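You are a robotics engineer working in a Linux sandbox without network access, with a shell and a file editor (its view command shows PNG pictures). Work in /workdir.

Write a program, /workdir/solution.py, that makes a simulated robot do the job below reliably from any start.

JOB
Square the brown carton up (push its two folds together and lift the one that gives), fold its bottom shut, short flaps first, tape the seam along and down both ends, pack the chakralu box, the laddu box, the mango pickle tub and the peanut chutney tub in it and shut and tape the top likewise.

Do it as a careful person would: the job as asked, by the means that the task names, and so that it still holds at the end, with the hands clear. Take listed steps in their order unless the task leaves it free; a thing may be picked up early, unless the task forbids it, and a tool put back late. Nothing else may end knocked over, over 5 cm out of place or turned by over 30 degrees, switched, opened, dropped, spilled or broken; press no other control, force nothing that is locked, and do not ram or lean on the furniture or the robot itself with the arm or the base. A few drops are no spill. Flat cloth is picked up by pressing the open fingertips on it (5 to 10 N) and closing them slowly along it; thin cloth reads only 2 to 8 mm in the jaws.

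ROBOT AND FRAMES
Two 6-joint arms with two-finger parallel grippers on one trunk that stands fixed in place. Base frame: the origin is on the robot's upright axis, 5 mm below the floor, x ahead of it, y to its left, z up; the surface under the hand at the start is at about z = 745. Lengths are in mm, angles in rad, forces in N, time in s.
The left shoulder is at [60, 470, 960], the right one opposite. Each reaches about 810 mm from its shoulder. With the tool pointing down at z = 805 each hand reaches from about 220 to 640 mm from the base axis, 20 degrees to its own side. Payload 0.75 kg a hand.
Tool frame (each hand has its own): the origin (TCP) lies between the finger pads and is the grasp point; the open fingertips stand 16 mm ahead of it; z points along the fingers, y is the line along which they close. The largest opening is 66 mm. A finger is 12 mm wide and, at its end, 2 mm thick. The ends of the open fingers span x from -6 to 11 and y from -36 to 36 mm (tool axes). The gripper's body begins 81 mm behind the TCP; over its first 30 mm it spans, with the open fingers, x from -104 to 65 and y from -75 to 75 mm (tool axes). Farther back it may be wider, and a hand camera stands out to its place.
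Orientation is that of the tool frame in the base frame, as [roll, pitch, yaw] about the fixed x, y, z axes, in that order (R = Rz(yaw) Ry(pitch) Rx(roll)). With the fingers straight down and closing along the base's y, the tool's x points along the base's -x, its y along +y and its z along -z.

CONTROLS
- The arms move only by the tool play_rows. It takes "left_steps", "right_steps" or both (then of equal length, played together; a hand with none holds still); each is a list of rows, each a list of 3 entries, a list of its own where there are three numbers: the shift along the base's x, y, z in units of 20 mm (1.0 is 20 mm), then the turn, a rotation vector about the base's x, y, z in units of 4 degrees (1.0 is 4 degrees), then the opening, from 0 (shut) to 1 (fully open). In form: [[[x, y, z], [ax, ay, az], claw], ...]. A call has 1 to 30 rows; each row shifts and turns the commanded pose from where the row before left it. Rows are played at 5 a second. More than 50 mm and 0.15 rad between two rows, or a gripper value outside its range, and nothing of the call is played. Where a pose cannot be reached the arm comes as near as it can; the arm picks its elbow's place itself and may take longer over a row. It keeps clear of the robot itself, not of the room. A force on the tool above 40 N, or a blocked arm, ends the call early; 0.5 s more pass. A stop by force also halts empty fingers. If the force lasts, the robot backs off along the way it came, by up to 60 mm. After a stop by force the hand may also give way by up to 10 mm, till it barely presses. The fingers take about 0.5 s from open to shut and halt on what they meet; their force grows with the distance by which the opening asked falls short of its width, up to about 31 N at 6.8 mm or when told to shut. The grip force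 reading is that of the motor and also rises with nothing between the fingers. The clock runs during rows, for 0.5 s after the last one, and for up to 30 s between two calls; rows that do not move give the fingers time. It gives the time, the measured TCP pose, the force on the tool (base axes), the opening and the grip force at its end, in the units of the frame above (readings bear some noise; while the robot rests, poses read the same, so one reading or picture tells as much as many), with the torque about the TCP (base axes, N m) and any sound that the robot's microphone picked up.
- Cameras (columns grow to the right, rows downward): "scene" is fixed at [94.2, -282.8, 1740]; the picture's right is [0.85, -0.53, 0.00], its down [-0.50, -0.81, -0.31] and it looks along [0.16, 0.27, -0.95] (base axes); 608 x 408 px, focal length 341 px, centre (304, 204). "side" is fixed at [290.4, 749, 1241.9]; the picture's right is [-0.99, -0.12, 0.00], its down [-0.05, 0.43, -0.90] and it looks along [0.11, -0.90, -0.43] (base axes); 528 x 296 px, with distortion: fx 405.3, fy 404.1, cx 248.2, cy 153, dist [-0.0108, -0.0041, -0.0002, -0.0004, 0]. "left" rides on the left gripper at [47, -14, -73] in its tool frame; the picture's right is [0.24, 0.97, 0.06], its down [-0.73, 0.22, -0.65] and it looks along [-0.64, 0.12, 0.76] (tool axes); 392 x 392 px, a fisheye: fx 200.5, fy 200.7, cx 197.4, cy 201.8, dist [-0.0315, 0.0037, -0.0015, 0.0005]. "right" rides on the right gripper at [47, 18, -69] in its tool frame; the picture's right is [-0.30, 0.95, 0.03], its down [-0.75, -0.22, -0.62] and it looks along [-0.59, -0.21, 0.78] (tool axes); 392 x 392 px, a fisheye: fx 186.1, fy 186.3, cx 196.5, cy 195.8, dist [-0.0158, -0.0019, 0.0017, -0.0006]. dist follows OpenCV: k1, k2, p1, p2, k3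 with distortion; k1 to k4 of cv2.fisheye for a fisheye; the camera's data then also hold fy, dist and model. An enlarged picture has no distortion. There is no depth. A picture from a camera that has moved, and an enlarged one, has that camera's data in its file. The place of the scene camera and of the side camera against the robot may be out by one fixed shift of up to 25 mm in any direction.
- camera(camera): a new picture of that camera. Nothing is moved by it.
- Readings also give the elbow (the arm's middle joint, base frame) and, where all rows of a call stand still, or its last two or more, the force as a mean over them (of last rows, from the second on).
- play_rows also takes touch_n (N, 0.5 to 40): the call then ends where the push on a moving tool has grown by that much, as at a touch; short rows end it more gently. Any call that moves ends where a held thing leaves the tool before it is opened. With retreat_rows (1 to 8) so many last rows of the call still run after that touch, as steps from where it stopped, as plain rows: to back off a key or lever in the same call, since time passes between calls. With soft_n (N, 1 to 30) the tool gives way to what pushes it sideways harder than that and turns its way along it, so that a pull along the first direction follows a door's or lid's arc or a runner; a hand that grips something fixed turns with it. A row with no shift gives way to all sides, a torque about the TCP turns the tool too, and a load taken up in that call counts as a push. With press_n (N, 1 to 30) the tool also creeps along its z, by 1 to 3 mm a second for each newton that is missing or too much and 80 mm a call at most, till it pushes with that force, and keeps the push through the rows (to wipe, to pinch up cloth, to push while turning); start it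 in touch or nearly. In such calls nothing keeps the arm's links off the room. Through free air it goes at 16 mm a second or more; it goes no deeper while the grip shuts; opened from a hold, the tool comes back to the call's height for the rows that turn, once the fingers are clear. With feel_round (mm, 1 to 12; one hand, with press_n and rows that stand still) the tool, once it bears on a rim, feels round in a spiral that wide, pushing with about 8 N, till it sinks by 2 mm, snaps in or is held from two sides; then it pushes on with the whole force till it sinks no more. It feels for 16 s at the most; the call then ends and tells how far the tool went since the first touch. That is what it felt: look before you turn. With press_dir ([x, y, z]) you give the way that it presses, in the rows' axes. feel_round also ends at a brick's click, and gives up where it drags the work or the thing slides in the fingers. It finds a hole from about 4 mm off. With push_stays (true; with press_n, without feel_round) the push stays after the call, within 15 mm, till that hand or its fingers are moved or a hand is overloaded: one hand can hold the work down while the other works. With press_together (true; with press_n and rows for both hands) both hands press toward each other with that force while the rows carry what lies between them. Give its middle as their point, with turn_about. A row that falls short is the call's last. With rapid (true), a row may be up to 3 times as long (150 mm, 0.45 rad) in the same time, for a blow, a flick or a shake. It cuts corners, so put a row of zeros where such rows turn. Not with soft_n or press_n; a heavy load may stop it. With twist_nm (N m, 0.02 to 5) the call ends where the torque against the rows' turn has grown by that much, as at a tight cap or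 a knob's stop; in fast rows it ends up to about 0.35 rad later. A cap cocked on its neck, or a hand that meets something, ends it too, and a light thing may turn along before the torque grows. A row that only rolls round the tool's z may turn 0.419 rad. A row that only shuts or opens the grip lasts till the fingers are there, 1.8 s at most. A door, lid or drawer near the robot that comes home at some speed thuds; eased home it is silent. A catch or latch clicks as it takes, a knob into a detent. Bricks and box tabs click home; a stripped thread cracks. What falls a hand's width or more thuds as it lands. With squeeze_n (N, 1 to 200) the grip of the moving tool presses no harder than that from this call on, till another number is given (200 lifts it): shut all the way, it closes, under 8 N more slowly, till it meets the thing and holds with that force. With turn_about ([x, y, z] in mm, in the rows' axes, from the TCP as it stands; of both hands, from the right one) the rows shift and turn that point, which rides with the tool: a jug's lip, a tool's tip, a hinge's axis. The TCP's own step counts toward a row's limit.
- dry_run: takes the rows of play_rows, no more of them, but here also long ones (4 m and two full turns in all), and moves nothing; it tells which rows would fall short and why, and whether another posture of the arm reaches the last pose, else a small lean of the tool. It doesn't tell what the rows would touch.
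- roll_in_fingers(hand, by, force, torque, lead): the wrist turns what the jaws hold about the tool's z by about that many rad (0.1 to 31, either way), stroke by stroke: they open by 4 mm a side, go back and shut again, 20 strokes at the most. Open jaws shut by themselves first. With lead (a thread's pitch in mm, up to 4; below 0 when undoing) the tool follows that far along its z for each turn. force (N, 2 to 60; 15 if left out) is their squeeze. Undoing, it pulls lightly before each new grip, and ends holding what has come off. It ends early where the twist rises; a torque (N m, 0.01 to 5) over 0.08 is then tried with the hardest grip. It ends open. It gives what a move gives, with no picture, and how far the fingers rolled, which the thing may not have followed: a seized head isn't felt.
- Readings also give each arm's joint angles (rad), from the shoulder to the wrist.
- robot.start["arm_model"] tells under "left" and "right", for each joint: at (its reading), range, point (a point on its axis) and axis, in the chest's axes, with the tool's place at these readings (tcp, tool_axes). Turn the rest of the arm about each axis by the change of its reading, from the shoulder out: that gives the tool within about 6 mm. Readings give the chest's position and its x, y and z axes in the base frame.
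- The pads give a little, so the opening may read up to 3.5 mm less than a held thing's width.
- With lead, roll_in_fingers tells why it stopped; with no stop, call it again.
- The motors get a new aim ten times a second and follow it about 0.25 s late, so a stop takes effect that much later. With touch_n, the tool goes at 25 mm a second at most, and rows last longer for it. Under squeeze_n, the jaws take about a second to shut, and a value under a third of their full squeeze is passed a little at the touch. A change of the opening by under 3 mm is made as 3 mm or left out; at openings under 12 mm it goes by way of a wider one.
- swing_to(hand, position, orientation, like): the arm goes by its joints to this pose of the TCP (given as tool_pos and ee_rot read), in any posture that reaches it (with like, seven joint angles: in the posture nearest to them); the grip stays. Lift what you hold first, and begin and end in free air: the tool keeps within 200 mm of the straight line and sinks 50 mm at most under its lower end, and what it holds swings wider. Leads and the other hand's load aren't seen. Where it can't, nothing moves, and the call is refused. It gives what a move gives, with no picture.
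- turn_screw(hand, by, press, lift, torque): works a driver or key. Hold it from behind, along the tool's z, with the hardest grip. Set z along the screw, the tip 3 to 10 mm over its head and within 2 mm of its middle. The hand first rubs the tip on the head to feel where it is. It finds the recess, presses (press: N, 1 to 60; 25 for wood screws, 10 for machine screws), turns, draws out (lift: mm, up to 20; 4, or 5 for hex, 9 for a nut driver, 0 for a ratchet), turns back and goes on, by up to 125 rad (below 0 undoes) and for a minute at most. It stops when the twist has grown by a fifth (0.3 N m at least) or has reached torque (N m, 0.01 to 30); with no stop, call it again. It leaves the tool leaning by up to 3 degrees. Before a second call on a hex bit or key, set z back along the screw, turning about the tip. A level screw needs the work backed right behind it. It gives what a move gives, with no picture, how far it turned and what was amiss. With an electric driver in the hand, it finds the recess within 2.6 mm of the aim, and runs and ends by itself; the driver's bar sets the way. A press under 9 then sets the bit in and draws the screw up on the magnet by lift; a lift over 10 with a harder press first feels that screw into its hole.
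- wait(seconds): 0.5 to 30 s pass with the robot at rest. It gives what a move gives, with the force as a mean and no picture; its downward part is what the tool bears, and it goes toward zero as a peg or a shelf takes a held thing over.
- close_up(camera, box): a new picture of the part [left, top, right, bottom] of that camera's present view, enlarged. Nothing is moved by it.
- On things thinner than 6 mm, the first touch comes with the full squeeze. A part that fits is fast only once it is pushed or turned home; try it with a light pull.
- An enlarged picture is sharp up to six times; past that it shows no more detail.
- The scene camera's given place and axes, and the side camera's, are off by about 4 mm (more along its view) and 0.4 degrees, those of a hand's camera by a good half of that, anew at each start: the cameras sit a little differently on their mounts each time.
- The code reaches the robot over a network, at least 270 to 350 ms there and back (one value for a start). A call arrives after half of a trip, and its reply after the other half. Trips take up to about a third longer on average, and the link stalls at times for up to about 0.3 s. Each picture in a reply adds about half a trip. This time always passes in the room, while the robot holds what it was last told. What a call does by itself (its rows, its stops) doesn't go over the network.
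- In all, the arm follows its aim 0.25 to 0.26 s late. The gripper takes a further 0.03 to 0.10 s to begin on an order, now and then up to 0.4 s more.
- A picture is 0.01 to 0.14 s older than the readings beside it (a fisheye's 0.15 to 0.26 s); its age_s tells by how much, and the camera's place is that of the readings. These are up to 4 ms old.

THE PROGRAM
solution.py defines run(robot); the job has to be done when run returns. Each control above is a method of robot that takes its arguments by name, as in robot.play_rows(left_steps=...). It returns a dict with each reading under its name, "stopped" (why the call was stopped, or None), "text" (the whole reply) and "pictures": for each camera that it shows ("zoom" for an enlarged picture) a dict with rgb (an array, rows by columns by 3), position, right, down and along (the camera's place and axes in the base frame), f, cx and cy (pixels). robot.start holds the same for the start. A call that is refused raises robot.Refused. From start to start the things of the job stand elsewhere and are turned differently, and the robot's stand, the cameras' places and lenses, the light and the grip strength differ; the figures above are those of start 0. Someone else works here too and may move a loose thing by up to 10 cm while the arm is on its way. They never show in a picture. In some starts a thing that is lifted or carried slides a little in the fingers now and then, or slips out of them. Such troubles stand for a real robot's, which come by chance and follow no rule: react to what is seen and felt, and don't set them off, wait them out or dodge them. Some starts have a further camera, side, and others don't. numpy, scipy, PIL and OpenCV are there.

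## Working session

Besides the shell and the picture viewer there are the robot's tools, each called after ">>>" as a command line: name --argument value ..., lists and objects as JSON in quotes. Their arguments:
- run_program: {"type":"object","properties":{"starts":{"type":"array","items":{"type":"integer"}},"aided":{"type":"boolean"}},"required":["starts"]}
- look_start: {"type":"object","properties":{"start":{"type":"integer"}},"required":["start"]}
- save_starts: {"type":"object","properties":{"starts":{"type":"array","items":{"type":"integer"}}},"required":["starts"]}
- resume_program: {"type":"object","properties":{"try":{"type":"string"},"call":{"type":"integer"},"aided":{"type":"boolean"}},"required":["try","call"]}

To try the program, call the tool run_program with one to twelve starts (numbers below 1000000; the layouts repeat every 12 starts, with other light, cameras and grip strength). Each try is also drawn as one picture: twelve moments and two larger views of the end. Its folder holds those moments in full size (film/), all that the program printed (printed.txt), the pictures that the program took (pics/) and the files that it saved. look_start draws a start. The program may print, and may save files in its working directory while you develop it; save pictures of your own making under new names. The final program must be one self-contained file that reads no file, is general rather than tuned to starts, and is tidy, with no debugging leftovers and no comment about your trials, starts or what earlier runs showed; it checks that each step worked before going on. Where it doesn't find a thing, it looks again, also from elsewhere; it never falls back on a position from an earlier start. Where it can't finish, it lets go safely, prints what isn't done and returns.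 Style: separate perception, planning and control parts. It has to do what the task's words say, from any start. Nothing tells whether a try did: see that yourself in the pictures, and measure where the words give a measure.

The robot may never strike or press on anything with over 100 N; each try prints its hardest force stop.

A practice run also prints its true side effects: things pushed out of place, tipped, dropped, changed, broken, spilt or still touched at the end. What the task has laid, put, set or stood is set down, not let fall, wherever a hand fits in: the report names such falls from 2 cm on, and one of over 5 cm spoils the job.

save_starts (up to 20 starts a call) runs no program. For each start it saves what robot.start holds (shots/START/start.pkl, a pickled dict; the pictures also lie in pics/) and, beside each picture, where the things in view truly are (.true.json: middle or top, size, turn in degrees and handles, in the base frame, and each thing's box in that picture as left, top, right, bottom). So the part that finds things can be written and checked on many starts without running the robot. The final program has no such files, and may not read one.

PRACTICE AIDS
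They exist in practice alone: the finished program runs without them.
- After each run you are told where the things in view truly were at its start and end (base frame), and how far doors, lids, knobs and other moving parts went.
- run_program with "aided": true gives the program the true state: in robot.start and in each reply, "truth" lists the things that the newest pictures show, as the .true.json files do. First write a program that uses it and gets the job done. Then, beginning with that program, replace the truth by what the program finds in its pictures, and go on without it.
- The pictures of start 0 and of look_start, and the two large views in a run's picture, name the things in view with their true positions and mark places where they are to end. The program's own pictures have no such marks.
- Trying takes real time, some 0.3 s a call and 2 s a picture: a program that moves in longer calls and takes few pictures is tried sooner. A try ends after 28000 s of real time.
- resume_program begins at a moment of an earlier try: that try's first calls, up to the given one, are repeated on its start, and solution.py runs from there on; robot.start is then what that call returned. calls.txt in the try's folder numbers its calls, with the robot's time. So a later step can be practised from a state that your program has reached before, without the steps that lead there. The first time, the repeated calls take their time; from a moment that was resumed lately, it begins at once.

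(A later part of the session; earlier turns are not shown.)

```bash
cd /workdir && cat s/f_strokes.py s/g_control.py
```

```text
# A stroke is a function that gives named phases of poses. The hand travels freely to the first pose, and straight from there on.

def fingertips(place, pointing, closing, grip=0.0):
    """The pose that has the middle of the fingertips at this place."""
    axes = tool_axes(pointing, closing)
    return Pose(place - axes @ Pose.TIP, axes, grip)


def squaring(end, skew, v, drift, rise, sign):
    """Told from the middle of the wall that lies on the table. At end 1 the fingertips push into the fold that gives and lift it,
    at end -1 they hold against the other fold. The carton is bent well past square, as it springs back."""
    def tip(u, z, force=(0, 0, 0), lean=30):
        pose = fingertips((u, v, z), (-end * sin(lean), 0, -cos(lean)), (sign, 0, 0))
        return pose.but(push=(Pose.TIP, force @ pose.axes))

    def fold(t, down=0):
        late, force = np.interp(t, [30, 80], [0, 1]), end * X * np.interp(t, [8, 20, 50, 80], [14, 9, 3.5, 0])
        if end < 0:
            return tip(drift * late - 111.5, 1.5, force, 30 + 7 * late)
        return tip(drift * late + 111.5 + WIDTH * cos(t), WIDTH * sin(t) + 2 - down, force)

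    def astride(t, down):  # shut fingertips would be pinched in the fold, whose groove closes as it is bent
        return tip(drift + 130 + WIDTH * cos(t) - 40 * sin(150 - t) / sin(t), WIDTH * sin(t) - 3 - down).but(grip=0.6)

    u, z = (-111.5, 2.5) if end < 0 else (111.5 + WIDTH * cos(skew), WIDTH * sin(skew) + 2.7 + rise)
    out = -128 if end < 0 else 274
    phases = {'ready': [tip(out, 70)], 'lower': [tip(out, 8)], 'hover': [tip(out, z + 14), tip(u + 14 * end, z)], 'level': [tip(u + 6 * end, z)],
              'squeeze': [tip(u, z, force * end * X) for force in (2, 4, 6)] + [fold(skew + 2)] * 4,
              'lift': [fold(max(t, skew)) for t in range(10, 36, 5)], 'raise': [fold(max(t, skew)) for t in range(40, 86, 5)]}
    if end < 0:
        return {**phases, 'give way': [tip(drift - 135, 30, lean=37), tip(drift - 160, 100, lean=37)]}
    return {**phases, 'straddle': [fold(85, 13).moved(17 * X).but(grip=0.6)] * 2 + [astride(85, -7)] * 2, 'hold': [astride(85, 15)],
            'bend': [astride(t, np.interp(t, [95, 115, 138], [16, 9, 5])) for t in range(90, 139, 4)],
            'leave': [astride(t, -3) for t in range(135, 89, -5)] + [astride(86, -40)]}


def moving_carton(carton, goal, roll, lift):
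    """The stages of the carton's way to the goal, on which it is lifted so far and rolled so far about its length."""
    table, lying, stages = carton.solid().lowest(), rot(UP, -carton.yaw) @ carton.axes, [carton]
    for t in np.linspace(0, 1, 3 + abs(roll) // 10):
        axes = rot(UP, carton.yaw + wrap(goal.yaw - carton.yaw) * t * t) @ rot(X, roll * t) @ lying
        stages.append(carton.but(origin=carton.origin + (goal.origin - carton.origin) * min(1.0, 2 * t), axes=axes).rested(table + lift))
    return stages + [stages[-1].rested(table)]


def clasping(stages, end, height, pair, lean, away):
    """Open fingertips press on a short wall and go with the carton through the stages. They grip only when nearly head-on."""
    spot = np.clip(stages[0].axes[2] + stages[-1].axes[2], -1, 1)[1:] * (34, height - 18 * abs(sin(pair)))

    def pose(carton, gap):
        length, closing = carton.axes[:, 0], carton.axes @ vec(0, cos(pair), sin(pair))
        across = np.cross(closing, length)
        axes = tool_axes(across * np.clip((away * np.cross(UP, length) - lean * UP) @ across, -lean, lean) - end * length, closing)
        corner = vec(np.clip(-30 * end * axes[:, 0] @ length, -6, 6), 0, 16)
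        return Pose(carton.point((end * (END + gap), *spot)) - axes @ corner, axes, 1.0)

    return {'ready': [pose(stages[0], 22)], 'press': [pose(stages[0], -10)], 'carry': [pose(stage, -10) for stage in stages[1:]],
            'leave': [pose(stages[-1], 20)]}


def beside_flap(which, angle, radius, off):
    """The distance from the carton's middle, and the height, of a point so far up a flap and so far off its outer side."""
    reach, height = (END, SHORT_HINGE) if which in (LEFT, RIGHT) else (SIDE, LONG_HINGE)
    return reach - CARD / 2 - radius * sin(angle) + off * cos(angle), height + radius * cos(angle) + off * sin(angle)


def folding_a_short_flap(end, sign, sway):
    def pose(angle, off):
        u, z = beside_flap(RIGHT, angle, np.interp(angle, [0, 135], [38, 33]), 3.8 + off)
        lean = np.interp(angle, [0, 135], [42, 20])
        return fingertips((end * u, 0, z), (-end * sin(lean), sway, -cos(lean)), (sign, 0, 0))

    return {'ready': [pose(0, 16)], 'fold': [pose(angle, -4 * (angle > 100)) for angle in np.linspace(0, 135, 13)],
            'leave': [pose(angle, 0) for angle in (120, 105, 90, 60)] + [pose(60, 25)]}


def wedging_the_short_flaps():
    """The open fingers go down between the short flaps' edges; that holds these down, and the carton by them."""
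    def pose(z, grip):
        return fingertips((0, -29, z), (0, 0.1, -1), X, grip)

    return {'ready': [pose(110, 0.9)], 'lower': [pose(60, 0.9)], 'wedge': [pose(21, 0.9)], 'leave': [pose(150, 0.4)]}


def folding_the_far_flap(sign, sway):
    def pose(angle, off=0):
        v, z = beside_flap(FAR, angle, 62, 4.8 + off)
        return fingertips((-80, v, z), (0.8, np.interp(angle, [0, 60], [-0.25, 0]) + sway, -0.6), (0, sign, 0))

    return {'ready': [pose(0, 15)], 'fold': [pose(angle) for angle in range(0, 91, 10)] + [pose(90, -15)],
            'leave': [pose(angle) for angle in (90, 75, 60, 45)] + [pose(45, 20)]}


def folding_the_near_flap(sign):
    def pose(angle, off=0):
        v, z = beside_flap(NEAR, angle, np.interp(angle, [10, 45], [35, 62]), 6.8 + off)
        return fingertips((-50, -v, z), (0, 0.6, -0.8), (sign, 0, 0), 1.0)

    return {'ready': [pose(0, 15)], 'touch': [pose(0)], 'fold': [pose(angle) for angle in range(10, 91, 10)] + [pose(90, -15)],
            'leave': [pose(angle) for angle in (90, 75, 60, 45)] + [pose(45, 25)]}


def bracing_the_far_wall(sign, sway):
    def pose(gap):
        return fingertips((-50, SIDE + 1 + gap, 43), (0.72, sway, -0.55), (0, sign, 0))

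    return {'ready': [pose(20)], 'touch': [pose(0)], 'leave': [pose(20)]}


def holding_the_flaps_down(sign, sway):
    """First a finger presses on each long flap. Once these are taped at the other end, the hand presses beside the seam."""
    def both(z, grip):
        return fingertips((-75, 0, z), rot(UP, sway) @ vec(0.9, 0, -0.43), rot(UP, sway) @ Y * sign, grip)

    def beside(z):
        return fingertips((-45, 55, z), (0.54, -0.6, -0.58), (0.6 * sign, 0.54 * sign, 0))

    return {'ready': [both(120, 0.8)], 'hold': [both(80, 0.8), both(60, 0.6), both(10, 0.5)],
            'give way': [both(85, 0.5), beside(78), beside(12)], 'leave': [beside(85)]}


GUN_GRASP = Pose((-44, -17, -5), tool_axes((0.8, 0, -1), -Y), 0.7)
GUN_TOWS = [Pose((x, -17, 0), tool_axes((lean, 0, -1), closing), 0.7) for closing in (-Y, Y) for x, lean in ((-75, 0), (-110, 0.2), (-135, 0.5))]


def taping(gun, force):
    """The roller of the gun, which is told in the tool's frame, goes up the right wall, along the seam and down the left wall.
    On the walls it halts again and again to press the tape on."""
    def pose(u, z, pitch, force_u=0.0, force_z=0.0):
        axes, roller = rot(Y, pitch) @ rot(X, 90) @ gun.axes.T, gun.point(Gun.ROLLER)
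        return Pose(vec(u, 0, z + 1.2 * abs(force_u)) - axes @ roller, axes, 0.0).but(push=(roller, vec(force_u, 0, force_z) @ axes))

    def along_wall(end, pitch, heights):
        presses = [pose(end * wall, z, pitch, end * force * share) for z in heights for share in (0.5, 1, 1, 1, 1, 1)]
        return [pose(end * wall, heights[0], pitch), *presses, pose(end * wall, heights[-1], pitch)]

    wall, top = END + Gun.ROLLER_RADIUS, LONG_HINGE + CARD / 2 + Gun.ROLLER_RADIUS
    return {'ready': [pose(wall + 22, 8, 138)], 'right end': along_wall(1, 140, (7, 19, 31, 43)),
            'first half': [pose(wall + 8, 60, 135), pose(118, top + 16, 112), pose(106, top + 12, 84)] + [pose(u, top, 82, 0.7, 5) for u in (102, 102, 102, 75, 45)],
            'second half': [pose(u, top, 80, 0.7, 5) for u in (20, -10, -40, -70, -102, -102, -102)],
            'left end': [pose(-110, top + 3, 78), pose(-wall - 4, top + 2, 55), pose(-wall - 8, 48, 32)] + along_wall(-1, 26, (42, 30, 18, 6)),
            'cut': [pose(-wall - 8, 8, 30), pose(-wall - 20, 30, 45), pose(-wall - 20, 130, 70)]}


def lifting_the_gun(sign, turn, ahead, across):
    """Told in the gun's frame. The gun is rolled upright on the table before it is lifted, so that it does not pivot in the fingers."""
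    lift = []
    for roll in range(0, 91, 10):
        axes = rot(UP, turn * roll / 90) @ rot(Y, 20 * sin(roll)) @ rot(X, sign * roll)
        gun = Gun(GUN_GRASP.origin + vec(ahead, across, 0) * roll / 90 - axes @ GUN_GRASP.origin, axes)
        lift.append(gun.rested(3 * max(0, roll - 70) - 29).outer(GUN_GRASP).but(grip=0.0))
    return {'ready': [GUN_GRASP.moved(UP * 80)], 'over': [GUN_GRASP.moved(UP * 50)], 'reach': [GUN_GRASP], 'lift': lift}


def laying_the_gun_down(gun, table, goal, spot, roll, turn, lift, lean, sign):
    """Told in the frame of the gun. Held at this spot, it is taken to the goal and rolled over there till it is past its balance."""
    def pose(share, rise, tilt):
        axes = rot(UP, turn * share) @ level @ rot(Y, 15 * tilt) @ rot(X, roll * tilt) @ level.T @ gun.axes
        stage = Gun(gun.point(spot) * (1 - share) + goal.point(spot) * share - axes @ spot, axes)
        return gun.inner(stage.rested(table + rise)).outer(grasp).but(grip=0.0)

    level, up = rot(UP, gun.yaw), gun.axes[2]
    grasp = gun.inner(Pose(gun.point(spot), level @ tool_axes((lean, 0, -1), sign * Y), 1.0 if spot[0] > 0 else 0.8))
    carry = [pose(share, lift, 0) for share in (0.25, 0.5, 0.75, 1)] + [pose(1, 0, tilt) for tilt in np.linspace(0, 1, 6)]
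    return {'ready': [grasp.moved(up * 70)], 'over': [grasp.moved(up * 48)], 'reach': [grasp], 'lift': [pose(0, 0, 0), pose(0, lift, 0)],
            'carry': carry, 'leave': [carry[-1].moved(-70 * carry[-1].axes[:, 2]).but(grip=grasp.grip)]}


def grasp_of(good, turn, lean=26):
    """Told in the good's frame. The tool leans, so that in the carton its camera passes over a long flap."""
    return BASE.moved(0, turn).outer(Pose((0, -4 if good.is_tub else 4, good.size[2] / 2 + 3), rot(X, lean) @ tool_axes(-UP, -X), 1.0))


def grasps_of(thing, leans=(26,)):
    if isinstance(thing, Gun):
        return GUN_TOWS
    return [grasp_of(thing, turn, lean) for lean in leans for turn in (range(0, 360, 30) if thing.is_tub else (90, -90))]


def picking_up(grasp):
    return {'ready': [grasp.moved(UP * 65)], 'over': [grasp.moved(UP * 24)], 'reach': [grasp], 'lift': [grasp.moved(UP * z).but(grip=0.0) for z in (0, 50)]}


def shifting(goal, lift, grasp):
    """Told in the frame of the thing that is shifted to the goal."""
    there = goal.outer(grasp)
    shut = [pose.but(grip=0.0) for pose in (grasp, grasp.moved(UP * lift), there.moved(UP * lift), there)]
    return {'ready': [grasp.moved(UP * 70)], 'over': [grasp.moved(UP * 36)], 'reach': [grasp], 'lift': shut[:2], 'carry': shut[2:],
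            'leave': [there.moved(UP * 60)]}


def slot_for(good, column, row):
    return vec(66 * column, row * min(36, WIDTH / 2 - good.size[0] / 2 - 4), good.size[2] / 2 - SHORT_HINGE)


def free_slots(good, packed):
    """The places in the carton, as (column, row), where none of the packed goods lies. Boxes belong at the ends, tubs between them."""
    slots = [(column, row) for row in (1, -1) for column in (1, -1, 0)
             if all(other.solid().distance(slot_for(good, column, row)) > 0.3 * good.size[0] for other in packed)]
    return [slot for slot in slots if good.is_tub == (slot[0] == 0)] or slots


def putting_in(good, side, column, row):
    """To get to an end column, the fingers reach in under the short flap."""
    poses = []
    for share, u, v, z in ((0, 51, 20, 190), (0, 46, 20, 150), (0.3, 32, 3, 95), (0.8, 12, 0, 45), (1, 1, 0, 15), (1, 0, 0, 0)):
        axes = rot(Y, -18 * share * column if column else side * (10 * share - 14)) @ rot(UP, -90 * row)
        rest = CARD * (abs(column) - 0.5) - SHORT_HINGE + np.abs(axes[2]) @ good.size / 2
        middle = *(slot_for(good, column, row)[:2] - (column * u, row * v)), rest + z
        poses.append(Frame(middle, axes).outer(grasp_of(good, 90)).but(grip=0.0))
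    return {'ready': poses[:1], 'lower': poses}
# ======================================================================= control

class Hand:
    """One arm with its gripper: what is read of it, what it aims at, and the pose that the robot was last told."""
    FRICTION = np.radians([0.17, 0.48, 0.42, 0.16, 0.29, 0.18])
    FRICTION_PER_NM = np.radians([0.0, 0.093, 0.0, 0.1, 0.0, 0.0])
    SAG_PER_NM = np.radians([0.0, 0.175, 0.125, 0.52, 0.25, 0.9])
    GIVE_PER_NM = np.radians([0.45, 0.55, 0.42, 1.7, 0.9, 3.0])

    def __init__(self, name, side, start):
        self.name, self.side, self.nominal = name, side, Arm(side)
        self.read(start)
        camera = View(start['pictures'][name])
        self.calibration = Calibration(side, self.reading.inner(Frame(camera.origin, camera.axes)))
        self.aim, self.grip, self.held, self.weight = self.joints, min(1.0, self.width / OPENING), None, 0.0
        self.told, self.slack, self.bias = self.reading, np.zeros(6), np.zeros(6)

    def read(self, reply):
        self.reading = Frame(reply[self.name + '_tool_pos'], Rotation.from_euler('xyz', reply[self.name + '_ee_rot']).as_matrix())
        self.width, coarse = reply[self.name + '_gripper_width'], np.delete(reply[self.name + '_joint angles'], 2)
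        fine = self.nominal.posture(self.reading, coarse)
        self.joints = fine if fine is not None and np.abs(fine - coarse).max() < 0.01 else coarse

    @property
    def arm(self):
        return self.calibration.arm

    @property
    def tool(self):
        return self.arm.tool(self.joints)

    @property
    def goal(self):
        tool = self.arm.tool(self.aim)
        return Pose(tool.origin, tool.axes, self.grip)

    @property
    def has_lost_hold(self):
        return not self.held.fills(self.width)

    def balls(self, postures=None):
        postures = self.joints if postures is None else postures
        return self.arm.balls(postures, self.width, self.held.balls()) if self.held else self.arm.balls(postures, self.grip * OPENING)

    def solve(self, pose, near):
        q = self.arm.posture(pose, near)
        return None if q is None or self.arm.margin(q) < 0.03 else q

    def braced(self, pose, near):
        """The pose to aim at, so that the soft arm stands at the given one while its push acts."""
        q = pose.push and self.solve(pose, near)
        if q is None:
            return pose
        tool = self.arm.tool(q - self.GIVE_PER_NM * self.arm.torques(q, pose.point(pose.push[0]), pose.axes @ pose.push[1]))
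        return Pose(tool.origin, tool.axes, pose.grip)

    def command(self, q):
        """Aims at a posture. What the robot is to be told makes up for the joints' sag and friction."""
        self.slack = np.clip(self.slack + (q - self.aim) / math.radians(0.12), -1, 1)
        self.aim, own = q, self.arm.own_torques(q)
        load = self.arm.torques(q, self.goal.point(self.held.point(self.held.MASS)), -UP * self.weight) if self.held else 0.0
        friction = self.FRICTION + self.FRICTION_PER_NM * np.abs(own + load)
        self.told = self.nominal.tool(q + friction * self.slack - self.SAG_PER_NM * own - self.GIVE_PER_NM * load - self.bias)


class Rig:
    """Moves the two arms."""
    PARKED = np.radians([-30, -50, 140, 0, 80, 0])
    ROWS, BENT = 30, 0.05

    def __init__(self, robot):
        self.robot, self.heard = robot, ''
        self.hands = [Hand('left', 1, robot.start), Hand('right', -1, robot.start)]
        self.room = Room(self.hands)

    def call(self, control, moving, **arguments):
        """Makes one call and takes its readings. Fails if the moving hands were stopped."""
        try:
            reply = getattr(self.robot, control)(**arguments)
        except self.robot.Refused as refusal:
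            reply = dict(self.robot.wait(seconds=0.5), stopped=str(refusal))
        self.heard += reply.get('heard') or ''
        for hand in self.hands:
            hand.read(reply)
        if reply['stopped'] or 'out of reach' in reply['text'] or any(np.abs(hand.joints - hand.aim).max() > 0.6 for hand in moving):
            for hand in moving:
                hand.told, hand.aim = hand.reading, hand.joints
            raise Failed(reply['stopped'] or 'an arm did not get where it was sent')

    def wait(self, seconds=0.5):
        self.call('wait', [], seconds=seconds)

    def play(self, paths, **options):
        """Plays a list of (posture, grip) for each hand, five a second."""
        count, rows = max(map(len, paths.values())), {hand: [] for hand in paths}
        size = math.ceil(count / math.ceil(count / (self.ROWS - 4)))
        for k in range(count):
            before = {hand: hand.told for hand in paths}
            for hand, path in paths.items():
                q, hand.grip = path[min(k, len(path) - 1)]
                hand.command(q)
            parts = max(before[hand].strides(hand.told, 48, 8.3) for hand in paths)
            for hand in paths:
                shift, turn = hand.told.origin - before[hand].origin, np.degrees(rotvec(hand.told.axes @ before[hand].axes.T))
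                rows[hand] += [[(shift / 20 / parts).tolist(), (turn / 4 / parts).tolist(), float(hand.grip)]] * parts
            if len(rows[hand]) >= size or k == count - 1:
                self.call('play_rows', paths, **{hand.name + '_steps': rows[hand] for hand in paths}, **options)
                rows = {hand: [] for hand in paths}

    def trace(self, poses, speed, turn=30):
        """Takes each hand straight through its list of poses, all in step, at up to so many mm and degrees a second."""
        paths, last = {hand: [(hand.aim, hand.grip)] for hand in poses}, {hand: hand.goal for hand in poses}
        for k in range(max(map(len, poses.values()))):
            ends = {hand: hand.braced(own[min(k, len(own) - 1)], paths[hand][-1][0]) for hand, own in poses.items()}
            strides = max(last[hand].strides(end, speed / 5, turn / 5) for hand, end in ends.items())
            for hand, path in paths.items():
                for pose in last[hand].towards(ends[hand], strides):
                    path.append((hand.solve(pose, path[-1][0]), pose.grip))
                    if path[-1][0] is None:
                        raise Failed(f'a pose is out of reach of the {hand.name} hand')
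            last = ends
        self.play({hand: path[1:] for hand, path in paths.items()})

    def perform(self, ways, phase, speed, turn=30):
        self.trace({way.hand: way.poses(phase) for way in ways if phase in way.phases}, speed, turn)

    def arrive(self, ways, phase, speed, within):
        """Performs a phase in free air, and again with a corrected aim till the tools end within so many mm of their poses."""
        starts = {way: way.hand.goal for way in ways}
        self.perform(ways, phase, speed)
        for _ in range(2):
            ways = [way for way in ways if math.dist(way.hand.tool.origin, way.hand.goal.origin) > within]
            for way in ways:
                way.hand.bias = way.hand.bias + np.clip(way.hand.joints - way.hand.aim, -0.03, 0.03)
            if ways:
                self.trace({way.hand: [starts[way]] * 2 + way.poses(phase) for way in ways}, speed)

    def feel(self, steps):
        """Moves each hand on by its step, again and again, till something holds it back."""
        def lag(hand):
            return (hand.goal.origin - hand.tool.origin) @ unit(steps[hand])

        free = {hand: lag(hand) for hand in steps}
        for _ in range(15):
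            self.trace({hand: [hand.goal.moved(steps[hand])] for hand in free}, 20)
            free = {hand: free[hand] for hand in free if lag(hand) < free[hand] + 4.5}
            if not free:
                break

    def jaws(self, hand, grip, **options):
        self.play({hand: [(hand.aim, grip)] * 3}, **options)

    def swing(self, hand, q):
        """Goes by the joints, as is needed to pass a straight wrist. It also sets the robot's own commanded pose anew."""
        hand.command(q)
        position, orientation = hand.told.origin.tolist(), Rotation.from_matrix(hand.told.axes).as_euler('xyz').tolist()
        self.call('swing_to', [hand], hand=hand.name, position=position, orientation=orientation, like=np.insert(q, 2, 0).tolist())

    def travel(self, hand, goal, grip=None):
        """Takes one arm to a posture by a free way. Its jaws are set while it is parked."""
        if grip not in (None, hand.grip):
            self.park(hand)
            hand.grip = grip
        if np.abs(hand.aim - goal).max() < 1e-6:
            return
        hand.bias, corners, path = np.zeros(6), [hand.aim] + self.room.route(hand, goal), []
        for a, b in zip(corners, corners[1:]):
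            strides = math.ceil(np.degrees(np.abs(b - a) * vec(1.8, 1.8, 1.4, 1, 1, 1)).max() / (4 if hand.held else 6))
            shares = np.cumsum([0.3, 0.65] + [1] * strides + [0.65, 0.3] if hand.held else [1] * strides + [0.5])
            path += [a + (b - a) * share for share in shares / shares[-1]]
        rows = []
        for q in path:
            if q[4] * (rows[-1][0] if rows else hand.aim)[4] < 0:
                before, after = (np.r_[q[:4], math.copysign(self.BENT, side * q[4]), q[5]] for side in (-1, 1))
                self.play({hand: rows + [(before, hand.grip)]})
                self.swing(hand, after)
                rows = []
            rows.append((np.r_[q[:4], math.copysign(max(abs(q[4]), self.BENT), q[4]), q[5]], hand.grip))
        self.play({hand: rows})

    def park(self, *hands):
        """Takes the arms out of the scene camera's view."""
        for hand in hands or sorted(self.hands, key=lambda hand: -hand.tool.origin[2]):
            self.travel(hand, self.PARKED)

    def back_off(self, hand):
        self.play({hand: [(q, hand.grip) for q in self.room.escape(hand)]})
        self.swing(hand, hand.aim)
```

```bash
cd /workdir; cat s/z_dev.py
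```

```text
import pickle as _pk, io as _io, time as _time, traceback as _tb, base64 as _b64, types as _ty
np.set_printoptions(precision=1, suppress=True, linewidth=200)
_LOG = open('log.txt', 'w'); STATE = None; STOP = None; D = {}
def log(*a):
    print('#%d' % D['spy'].n, *a, file=_LOG); _LOG.flush()
PANELS = [f'{s} bottom flap' for s in ('front', 'right', 'back', 'left')] + ['brown carton', 'right wall', 'back wall', 'left wall'] + [f'{s} top flap' for s in ('front', 'right', 'back', 'left')]
class Spy:
    def __init__(self, robot):
        self._r = robot; self.start = robot.start; self.Refused = robot.Refused; self.n = 0; self.T = {}; self.last = robot.start
        self.f = open('calls.pkl', 'wb'); self.dump('start', {}, robot.start)
    def dump(self, name, kw, r):
        d = {k: v for k, v in r.items() if k != 'pictures'}
        d['pictures'] = {c: {a: b for a, b in p.items() if a != 'rgb'} for c, p in r.get('pictures', {}).items()}
        _pk.dump((self.n, name, kw, d), self.f); self.f.flush()
        if r.get('truth'): self.T = {t['name'].replace('brown carton ', ''): t for t in r['truth']}
        if 't' in r: self.last = r
    def __getattr__(self, name):
        fn = getattr(self._r, name)
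        def call(**kw):
            self.n += 1
            try: r = fn(**kw)
            except self.Refused as e: log('REFUSED', name, e); raise
            self.dump(name, kw, r)
            extra = [l for l in r['text'].split('\n') if not l.startswith(('left_', 'right_', 'chest', 't:', 'taken', 'stops so far')) and 'joints allow' not in l and 'of its own' not in l]
            if extra: log(name, ' | '.join(extra))
            return r
        return call
def true_thing(name, like):
    T = D['spy'].T
    if name == 'carton':
        S = ('front', 'right', 'back', 'left'); sk = [T[k]['now'] for k in ('left wall', 'right wall') if k in T] + [180 - T[k]['now'] for k in ('back wall',) if k in T]
        k = [i for i, n in enumerate(PANELS) if n in T]
        if not sk or len(k) < 4: return None
        c = Carton((0, 0, 0), np.eye(3), sk[0]); c.flaps = np.array([[T.get(f'{s} {e} flap', {}).get('now', -1) for s in S] for e in ('bottom', 'top')], float)
        P = c.shape().centres[k]; Q = np.array([T[PANELS[i]]['centre'] for i in k], float)
        F = Rotation.align_vectors(Q - Q.mean(0), P - P.mean(0))[0].as_matrix(); c = c.but(origin=Q.mean(0) - F @ P.mean(0), axes=F)
        t = c if F[:, 2] @ like.axes[:, 2] > -0.3 else c.flipped()
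    else:
        t = T.get(name.replace('tape gun', 'red tape gun'))
        if t is None: return None
        t = Frame(t['centre'], rot(UP, t['yaw'])).but(tilt=t.get('tilt', 0))
    return t.moved(*D.get('conv', (0, 0)))
def tell(name, c):
    t = true_thing(name, c); out = [name.split()[0], c.origin, '%.1f' % c.yaw]
    if name == 'carton': out += ['roll', c.roll, 'skew %.0f' % c.skew]
    if t is not None:
        out += ['| err', c.origin - t.origin, '%.1f' % wrap(c.yaw - t.yaw, c.period or 1e-9)]
        out += ['roll', t.roll, 'tip %.0f' % math.degrees(math.asin(t.axes[2, 0])), 'skew %.0f' % t.skew, t.flaps.round().astype(int).tolist()] if name == 'carton' else ['tilt', t.tilt]
    return out
def hook(cls, name):
    def deco(fn):
        old = getattr(cls, name); new = lambda *a, **k: fn(old, *a, **k); new.__name__ = name; setattr(cls, name, new)
    return deco
_fit = fit
def fit(*a, **k):
    r = _fit(*a, **k); D.setdefault('fits', []).append(r[1].sum(0).tolist()); D['x'] = r[0]; return r
@hook(Eyes, 'locate')
def _(old, e, name, tries, reach, span, **k):
    D['fits'] = []; ok = old(e, name, tries, reach, span, **k); best = max(D['fits'], key=lambda f: f[0] / (f[1] + 10), default=None)
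    log('  see', *(tell(name, e.room.things[name]) if ok else [name, 'NOT FOUND']), best, 'r%d' % reach); return ok
for _n in ('flap_angles', 'moved_things', 'taped'):
    @hook(Eyes, _n)
    def _(old, e, *a):
        r = old(e, *a)
        if r != []: log('  ', old.__name__, r)
        return r
def true_gun(guess):
    g = D['spy'].T['red tape gun']; gc = np.array(g['centre']); h = np.array(g['handles'][0])
    def res(x):
        A = from_rotvec(x) @ guess
        cands = [math.degrees(math.atan2(A[1, k], A[0, k])) for k in (0, 1)]
        yaw = min(((c - g['yaw'] + 90) % 180 - 90 for c in cands), key=abs) if abs(A[2, 0]) > 0.7 else (cands[0] - g['yaw'] + 90) % 180 - 90
        return np.r_[gc + A @ vec(-93.7, -17.7, 0) - h, 0.02 * yaw, np.degrees(np.arccos(A[2, 2])) - g.get('tilt', 0), 3 * x]
    return Gun(gc, from_rotvec(least_squares(res, np.zeros(3)).x) @ guess).moved(*D.get('conv', (0, 0)))
@hook(Eyes, 'held_gun')
def _(old, e, hand):
    D['fits'] = []
    try: r = old(e, hand)
    finally: log('  held gun', D['x'], D['fits'])
    g = hand.tool.outer(r)
    if 'red tape gun' in D['spy'].T: log('    roller err', (g.point(Gun.ROLLER) - true_gun(g.axes).point(Gun.ROLLER)) @ e.room.things['carton'].axes)
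    return r
@hook(Way, 'hemmed')
def _(old, w, g):
    old(w, g); w.why = getattr(w, 'why', {}) | {k.split()[0]: round(float(x)) for k, x in g.items() if x < 8}
@hook(Worker, 'approach')
def _(old, job, plan):
    ways = old(job, plan); log(' at', list(ways[0].phases)[1:4], *['%s %s %.2f' % (w.hand.name[0], w.why or '', w.ease) for w in ways]); return ways
@hook(Rig, 'perform')
def _(old, rig, ways, phase, *a):
    try: old(rig, ways, phase, *a)
    finally:
        out = []
        for w in ways:
            h = w.hand
            if phase not in w.phases: continue
            out += [h.name[0], (h.tool.origin - w.poses(phase)[-1].origin) @ w.frame.axes, 'F%.0f w%.0f' % (np.linalg.norm(D['spy'].last[h.name + '_ft_force']), h.width)]
            if isinstance(h.held, Gun) and 'cut' in w.phases and 'red tape gun' in D['spy'].T: out += ['roller', w.frame.local(true_gun(h.tool.outer(h.held).axes).point(Gun.ROLLER))]
        c = rig.room.things.get('carton'); t = c and true_thing('carton', c)
        if t is not None and 'reach' not in ways[0].phases: out += ['| c', t.origin.round(), '%.0f' % t.yaw, t.roll, 'tip %.0f' % math.degrees(math.asin(t.axes[2, 0])), 'sk %.0f' % t.skew, t.flaps[0].round().astype(int).tolist()]
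        log('    ', phase, *out)
@hook(Rig, 'feel')
def _(old, rig, steps):
    a = {h: h.tool.origin for h in steps}; old(rig, steps)
    log('     feel', *['%s %s F%.0f' % (h.name[0], h.tool.origin - a[h], np.linalg.norm(D['spy'].last[h.name + '_ft_force'])) for h in steps])
class _P(_pk.Pickler):
    def persistent_id(self, o):
        if isinstance(o, Spy): return 'robot'
        if isinstance(o, (type, _ty.FunctionType)) and globals().get(o.__name__) is o: return o.__name__
class _U(_pk.Unpickler):
    def persistent_load(self, k): return D['spy'] if k == 'robot' else globals()[k]
class Enough(Exception): pass
_print = print
def print(*a, **k):
    if k: return _print(*a, **k)
    log('!!', *a)
    if not a[0].startswith('Trying'): _print(a[0][:45])
@hook(Job, 'attempt')
def _(old, job, title, *a):
    n = D['spy'].n; log('==', title, 't', D['spy'].last.get('t'), 'wall %.0f cpu %.0f' % (_time.time() - D['t0'], _time.process_time()))
    with open('state_%d.pkl' % n, 'wb') as f: _P(f).dump((job, n, D.get('conv')))
    if STOP and STOP in title: raise Enough()
    ok = old(job, title, *a)
    if 'calibrate' in title and ok:
        log('  ', D['fits'][-1], D['x'][4:], 'table %.1f' % job.room.table); t = true_thing('carton', job.carton)
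        if t is not None: D['conv'] = job.carton.origin - t.origin, job.carton.yaw - t.yaw; log('  conv', *D['conv'])
    return ok
@hook(Job, 'recover')
def _(old, job):
    if STOP == 'fail': raise Enough()
    old(job)
def run(robot):
    D['spy'] = spy = Spy(robot); D['t0'] = _time.time()
    if STATE:
        job, spy.n, conv = _U(_io.BytesIO(_b64.b64decode(STATE))).load()
        if conv is not None: D['conv'] = conv
    else: job = Job(spy)
    try: job.do()
    except Enough: pass
    except Exception: log(_tb.format_exc()); raise
    log('== end t', spy.last.get('t'), 'wall %.0f' % (_time.time() - D['t0']))
```

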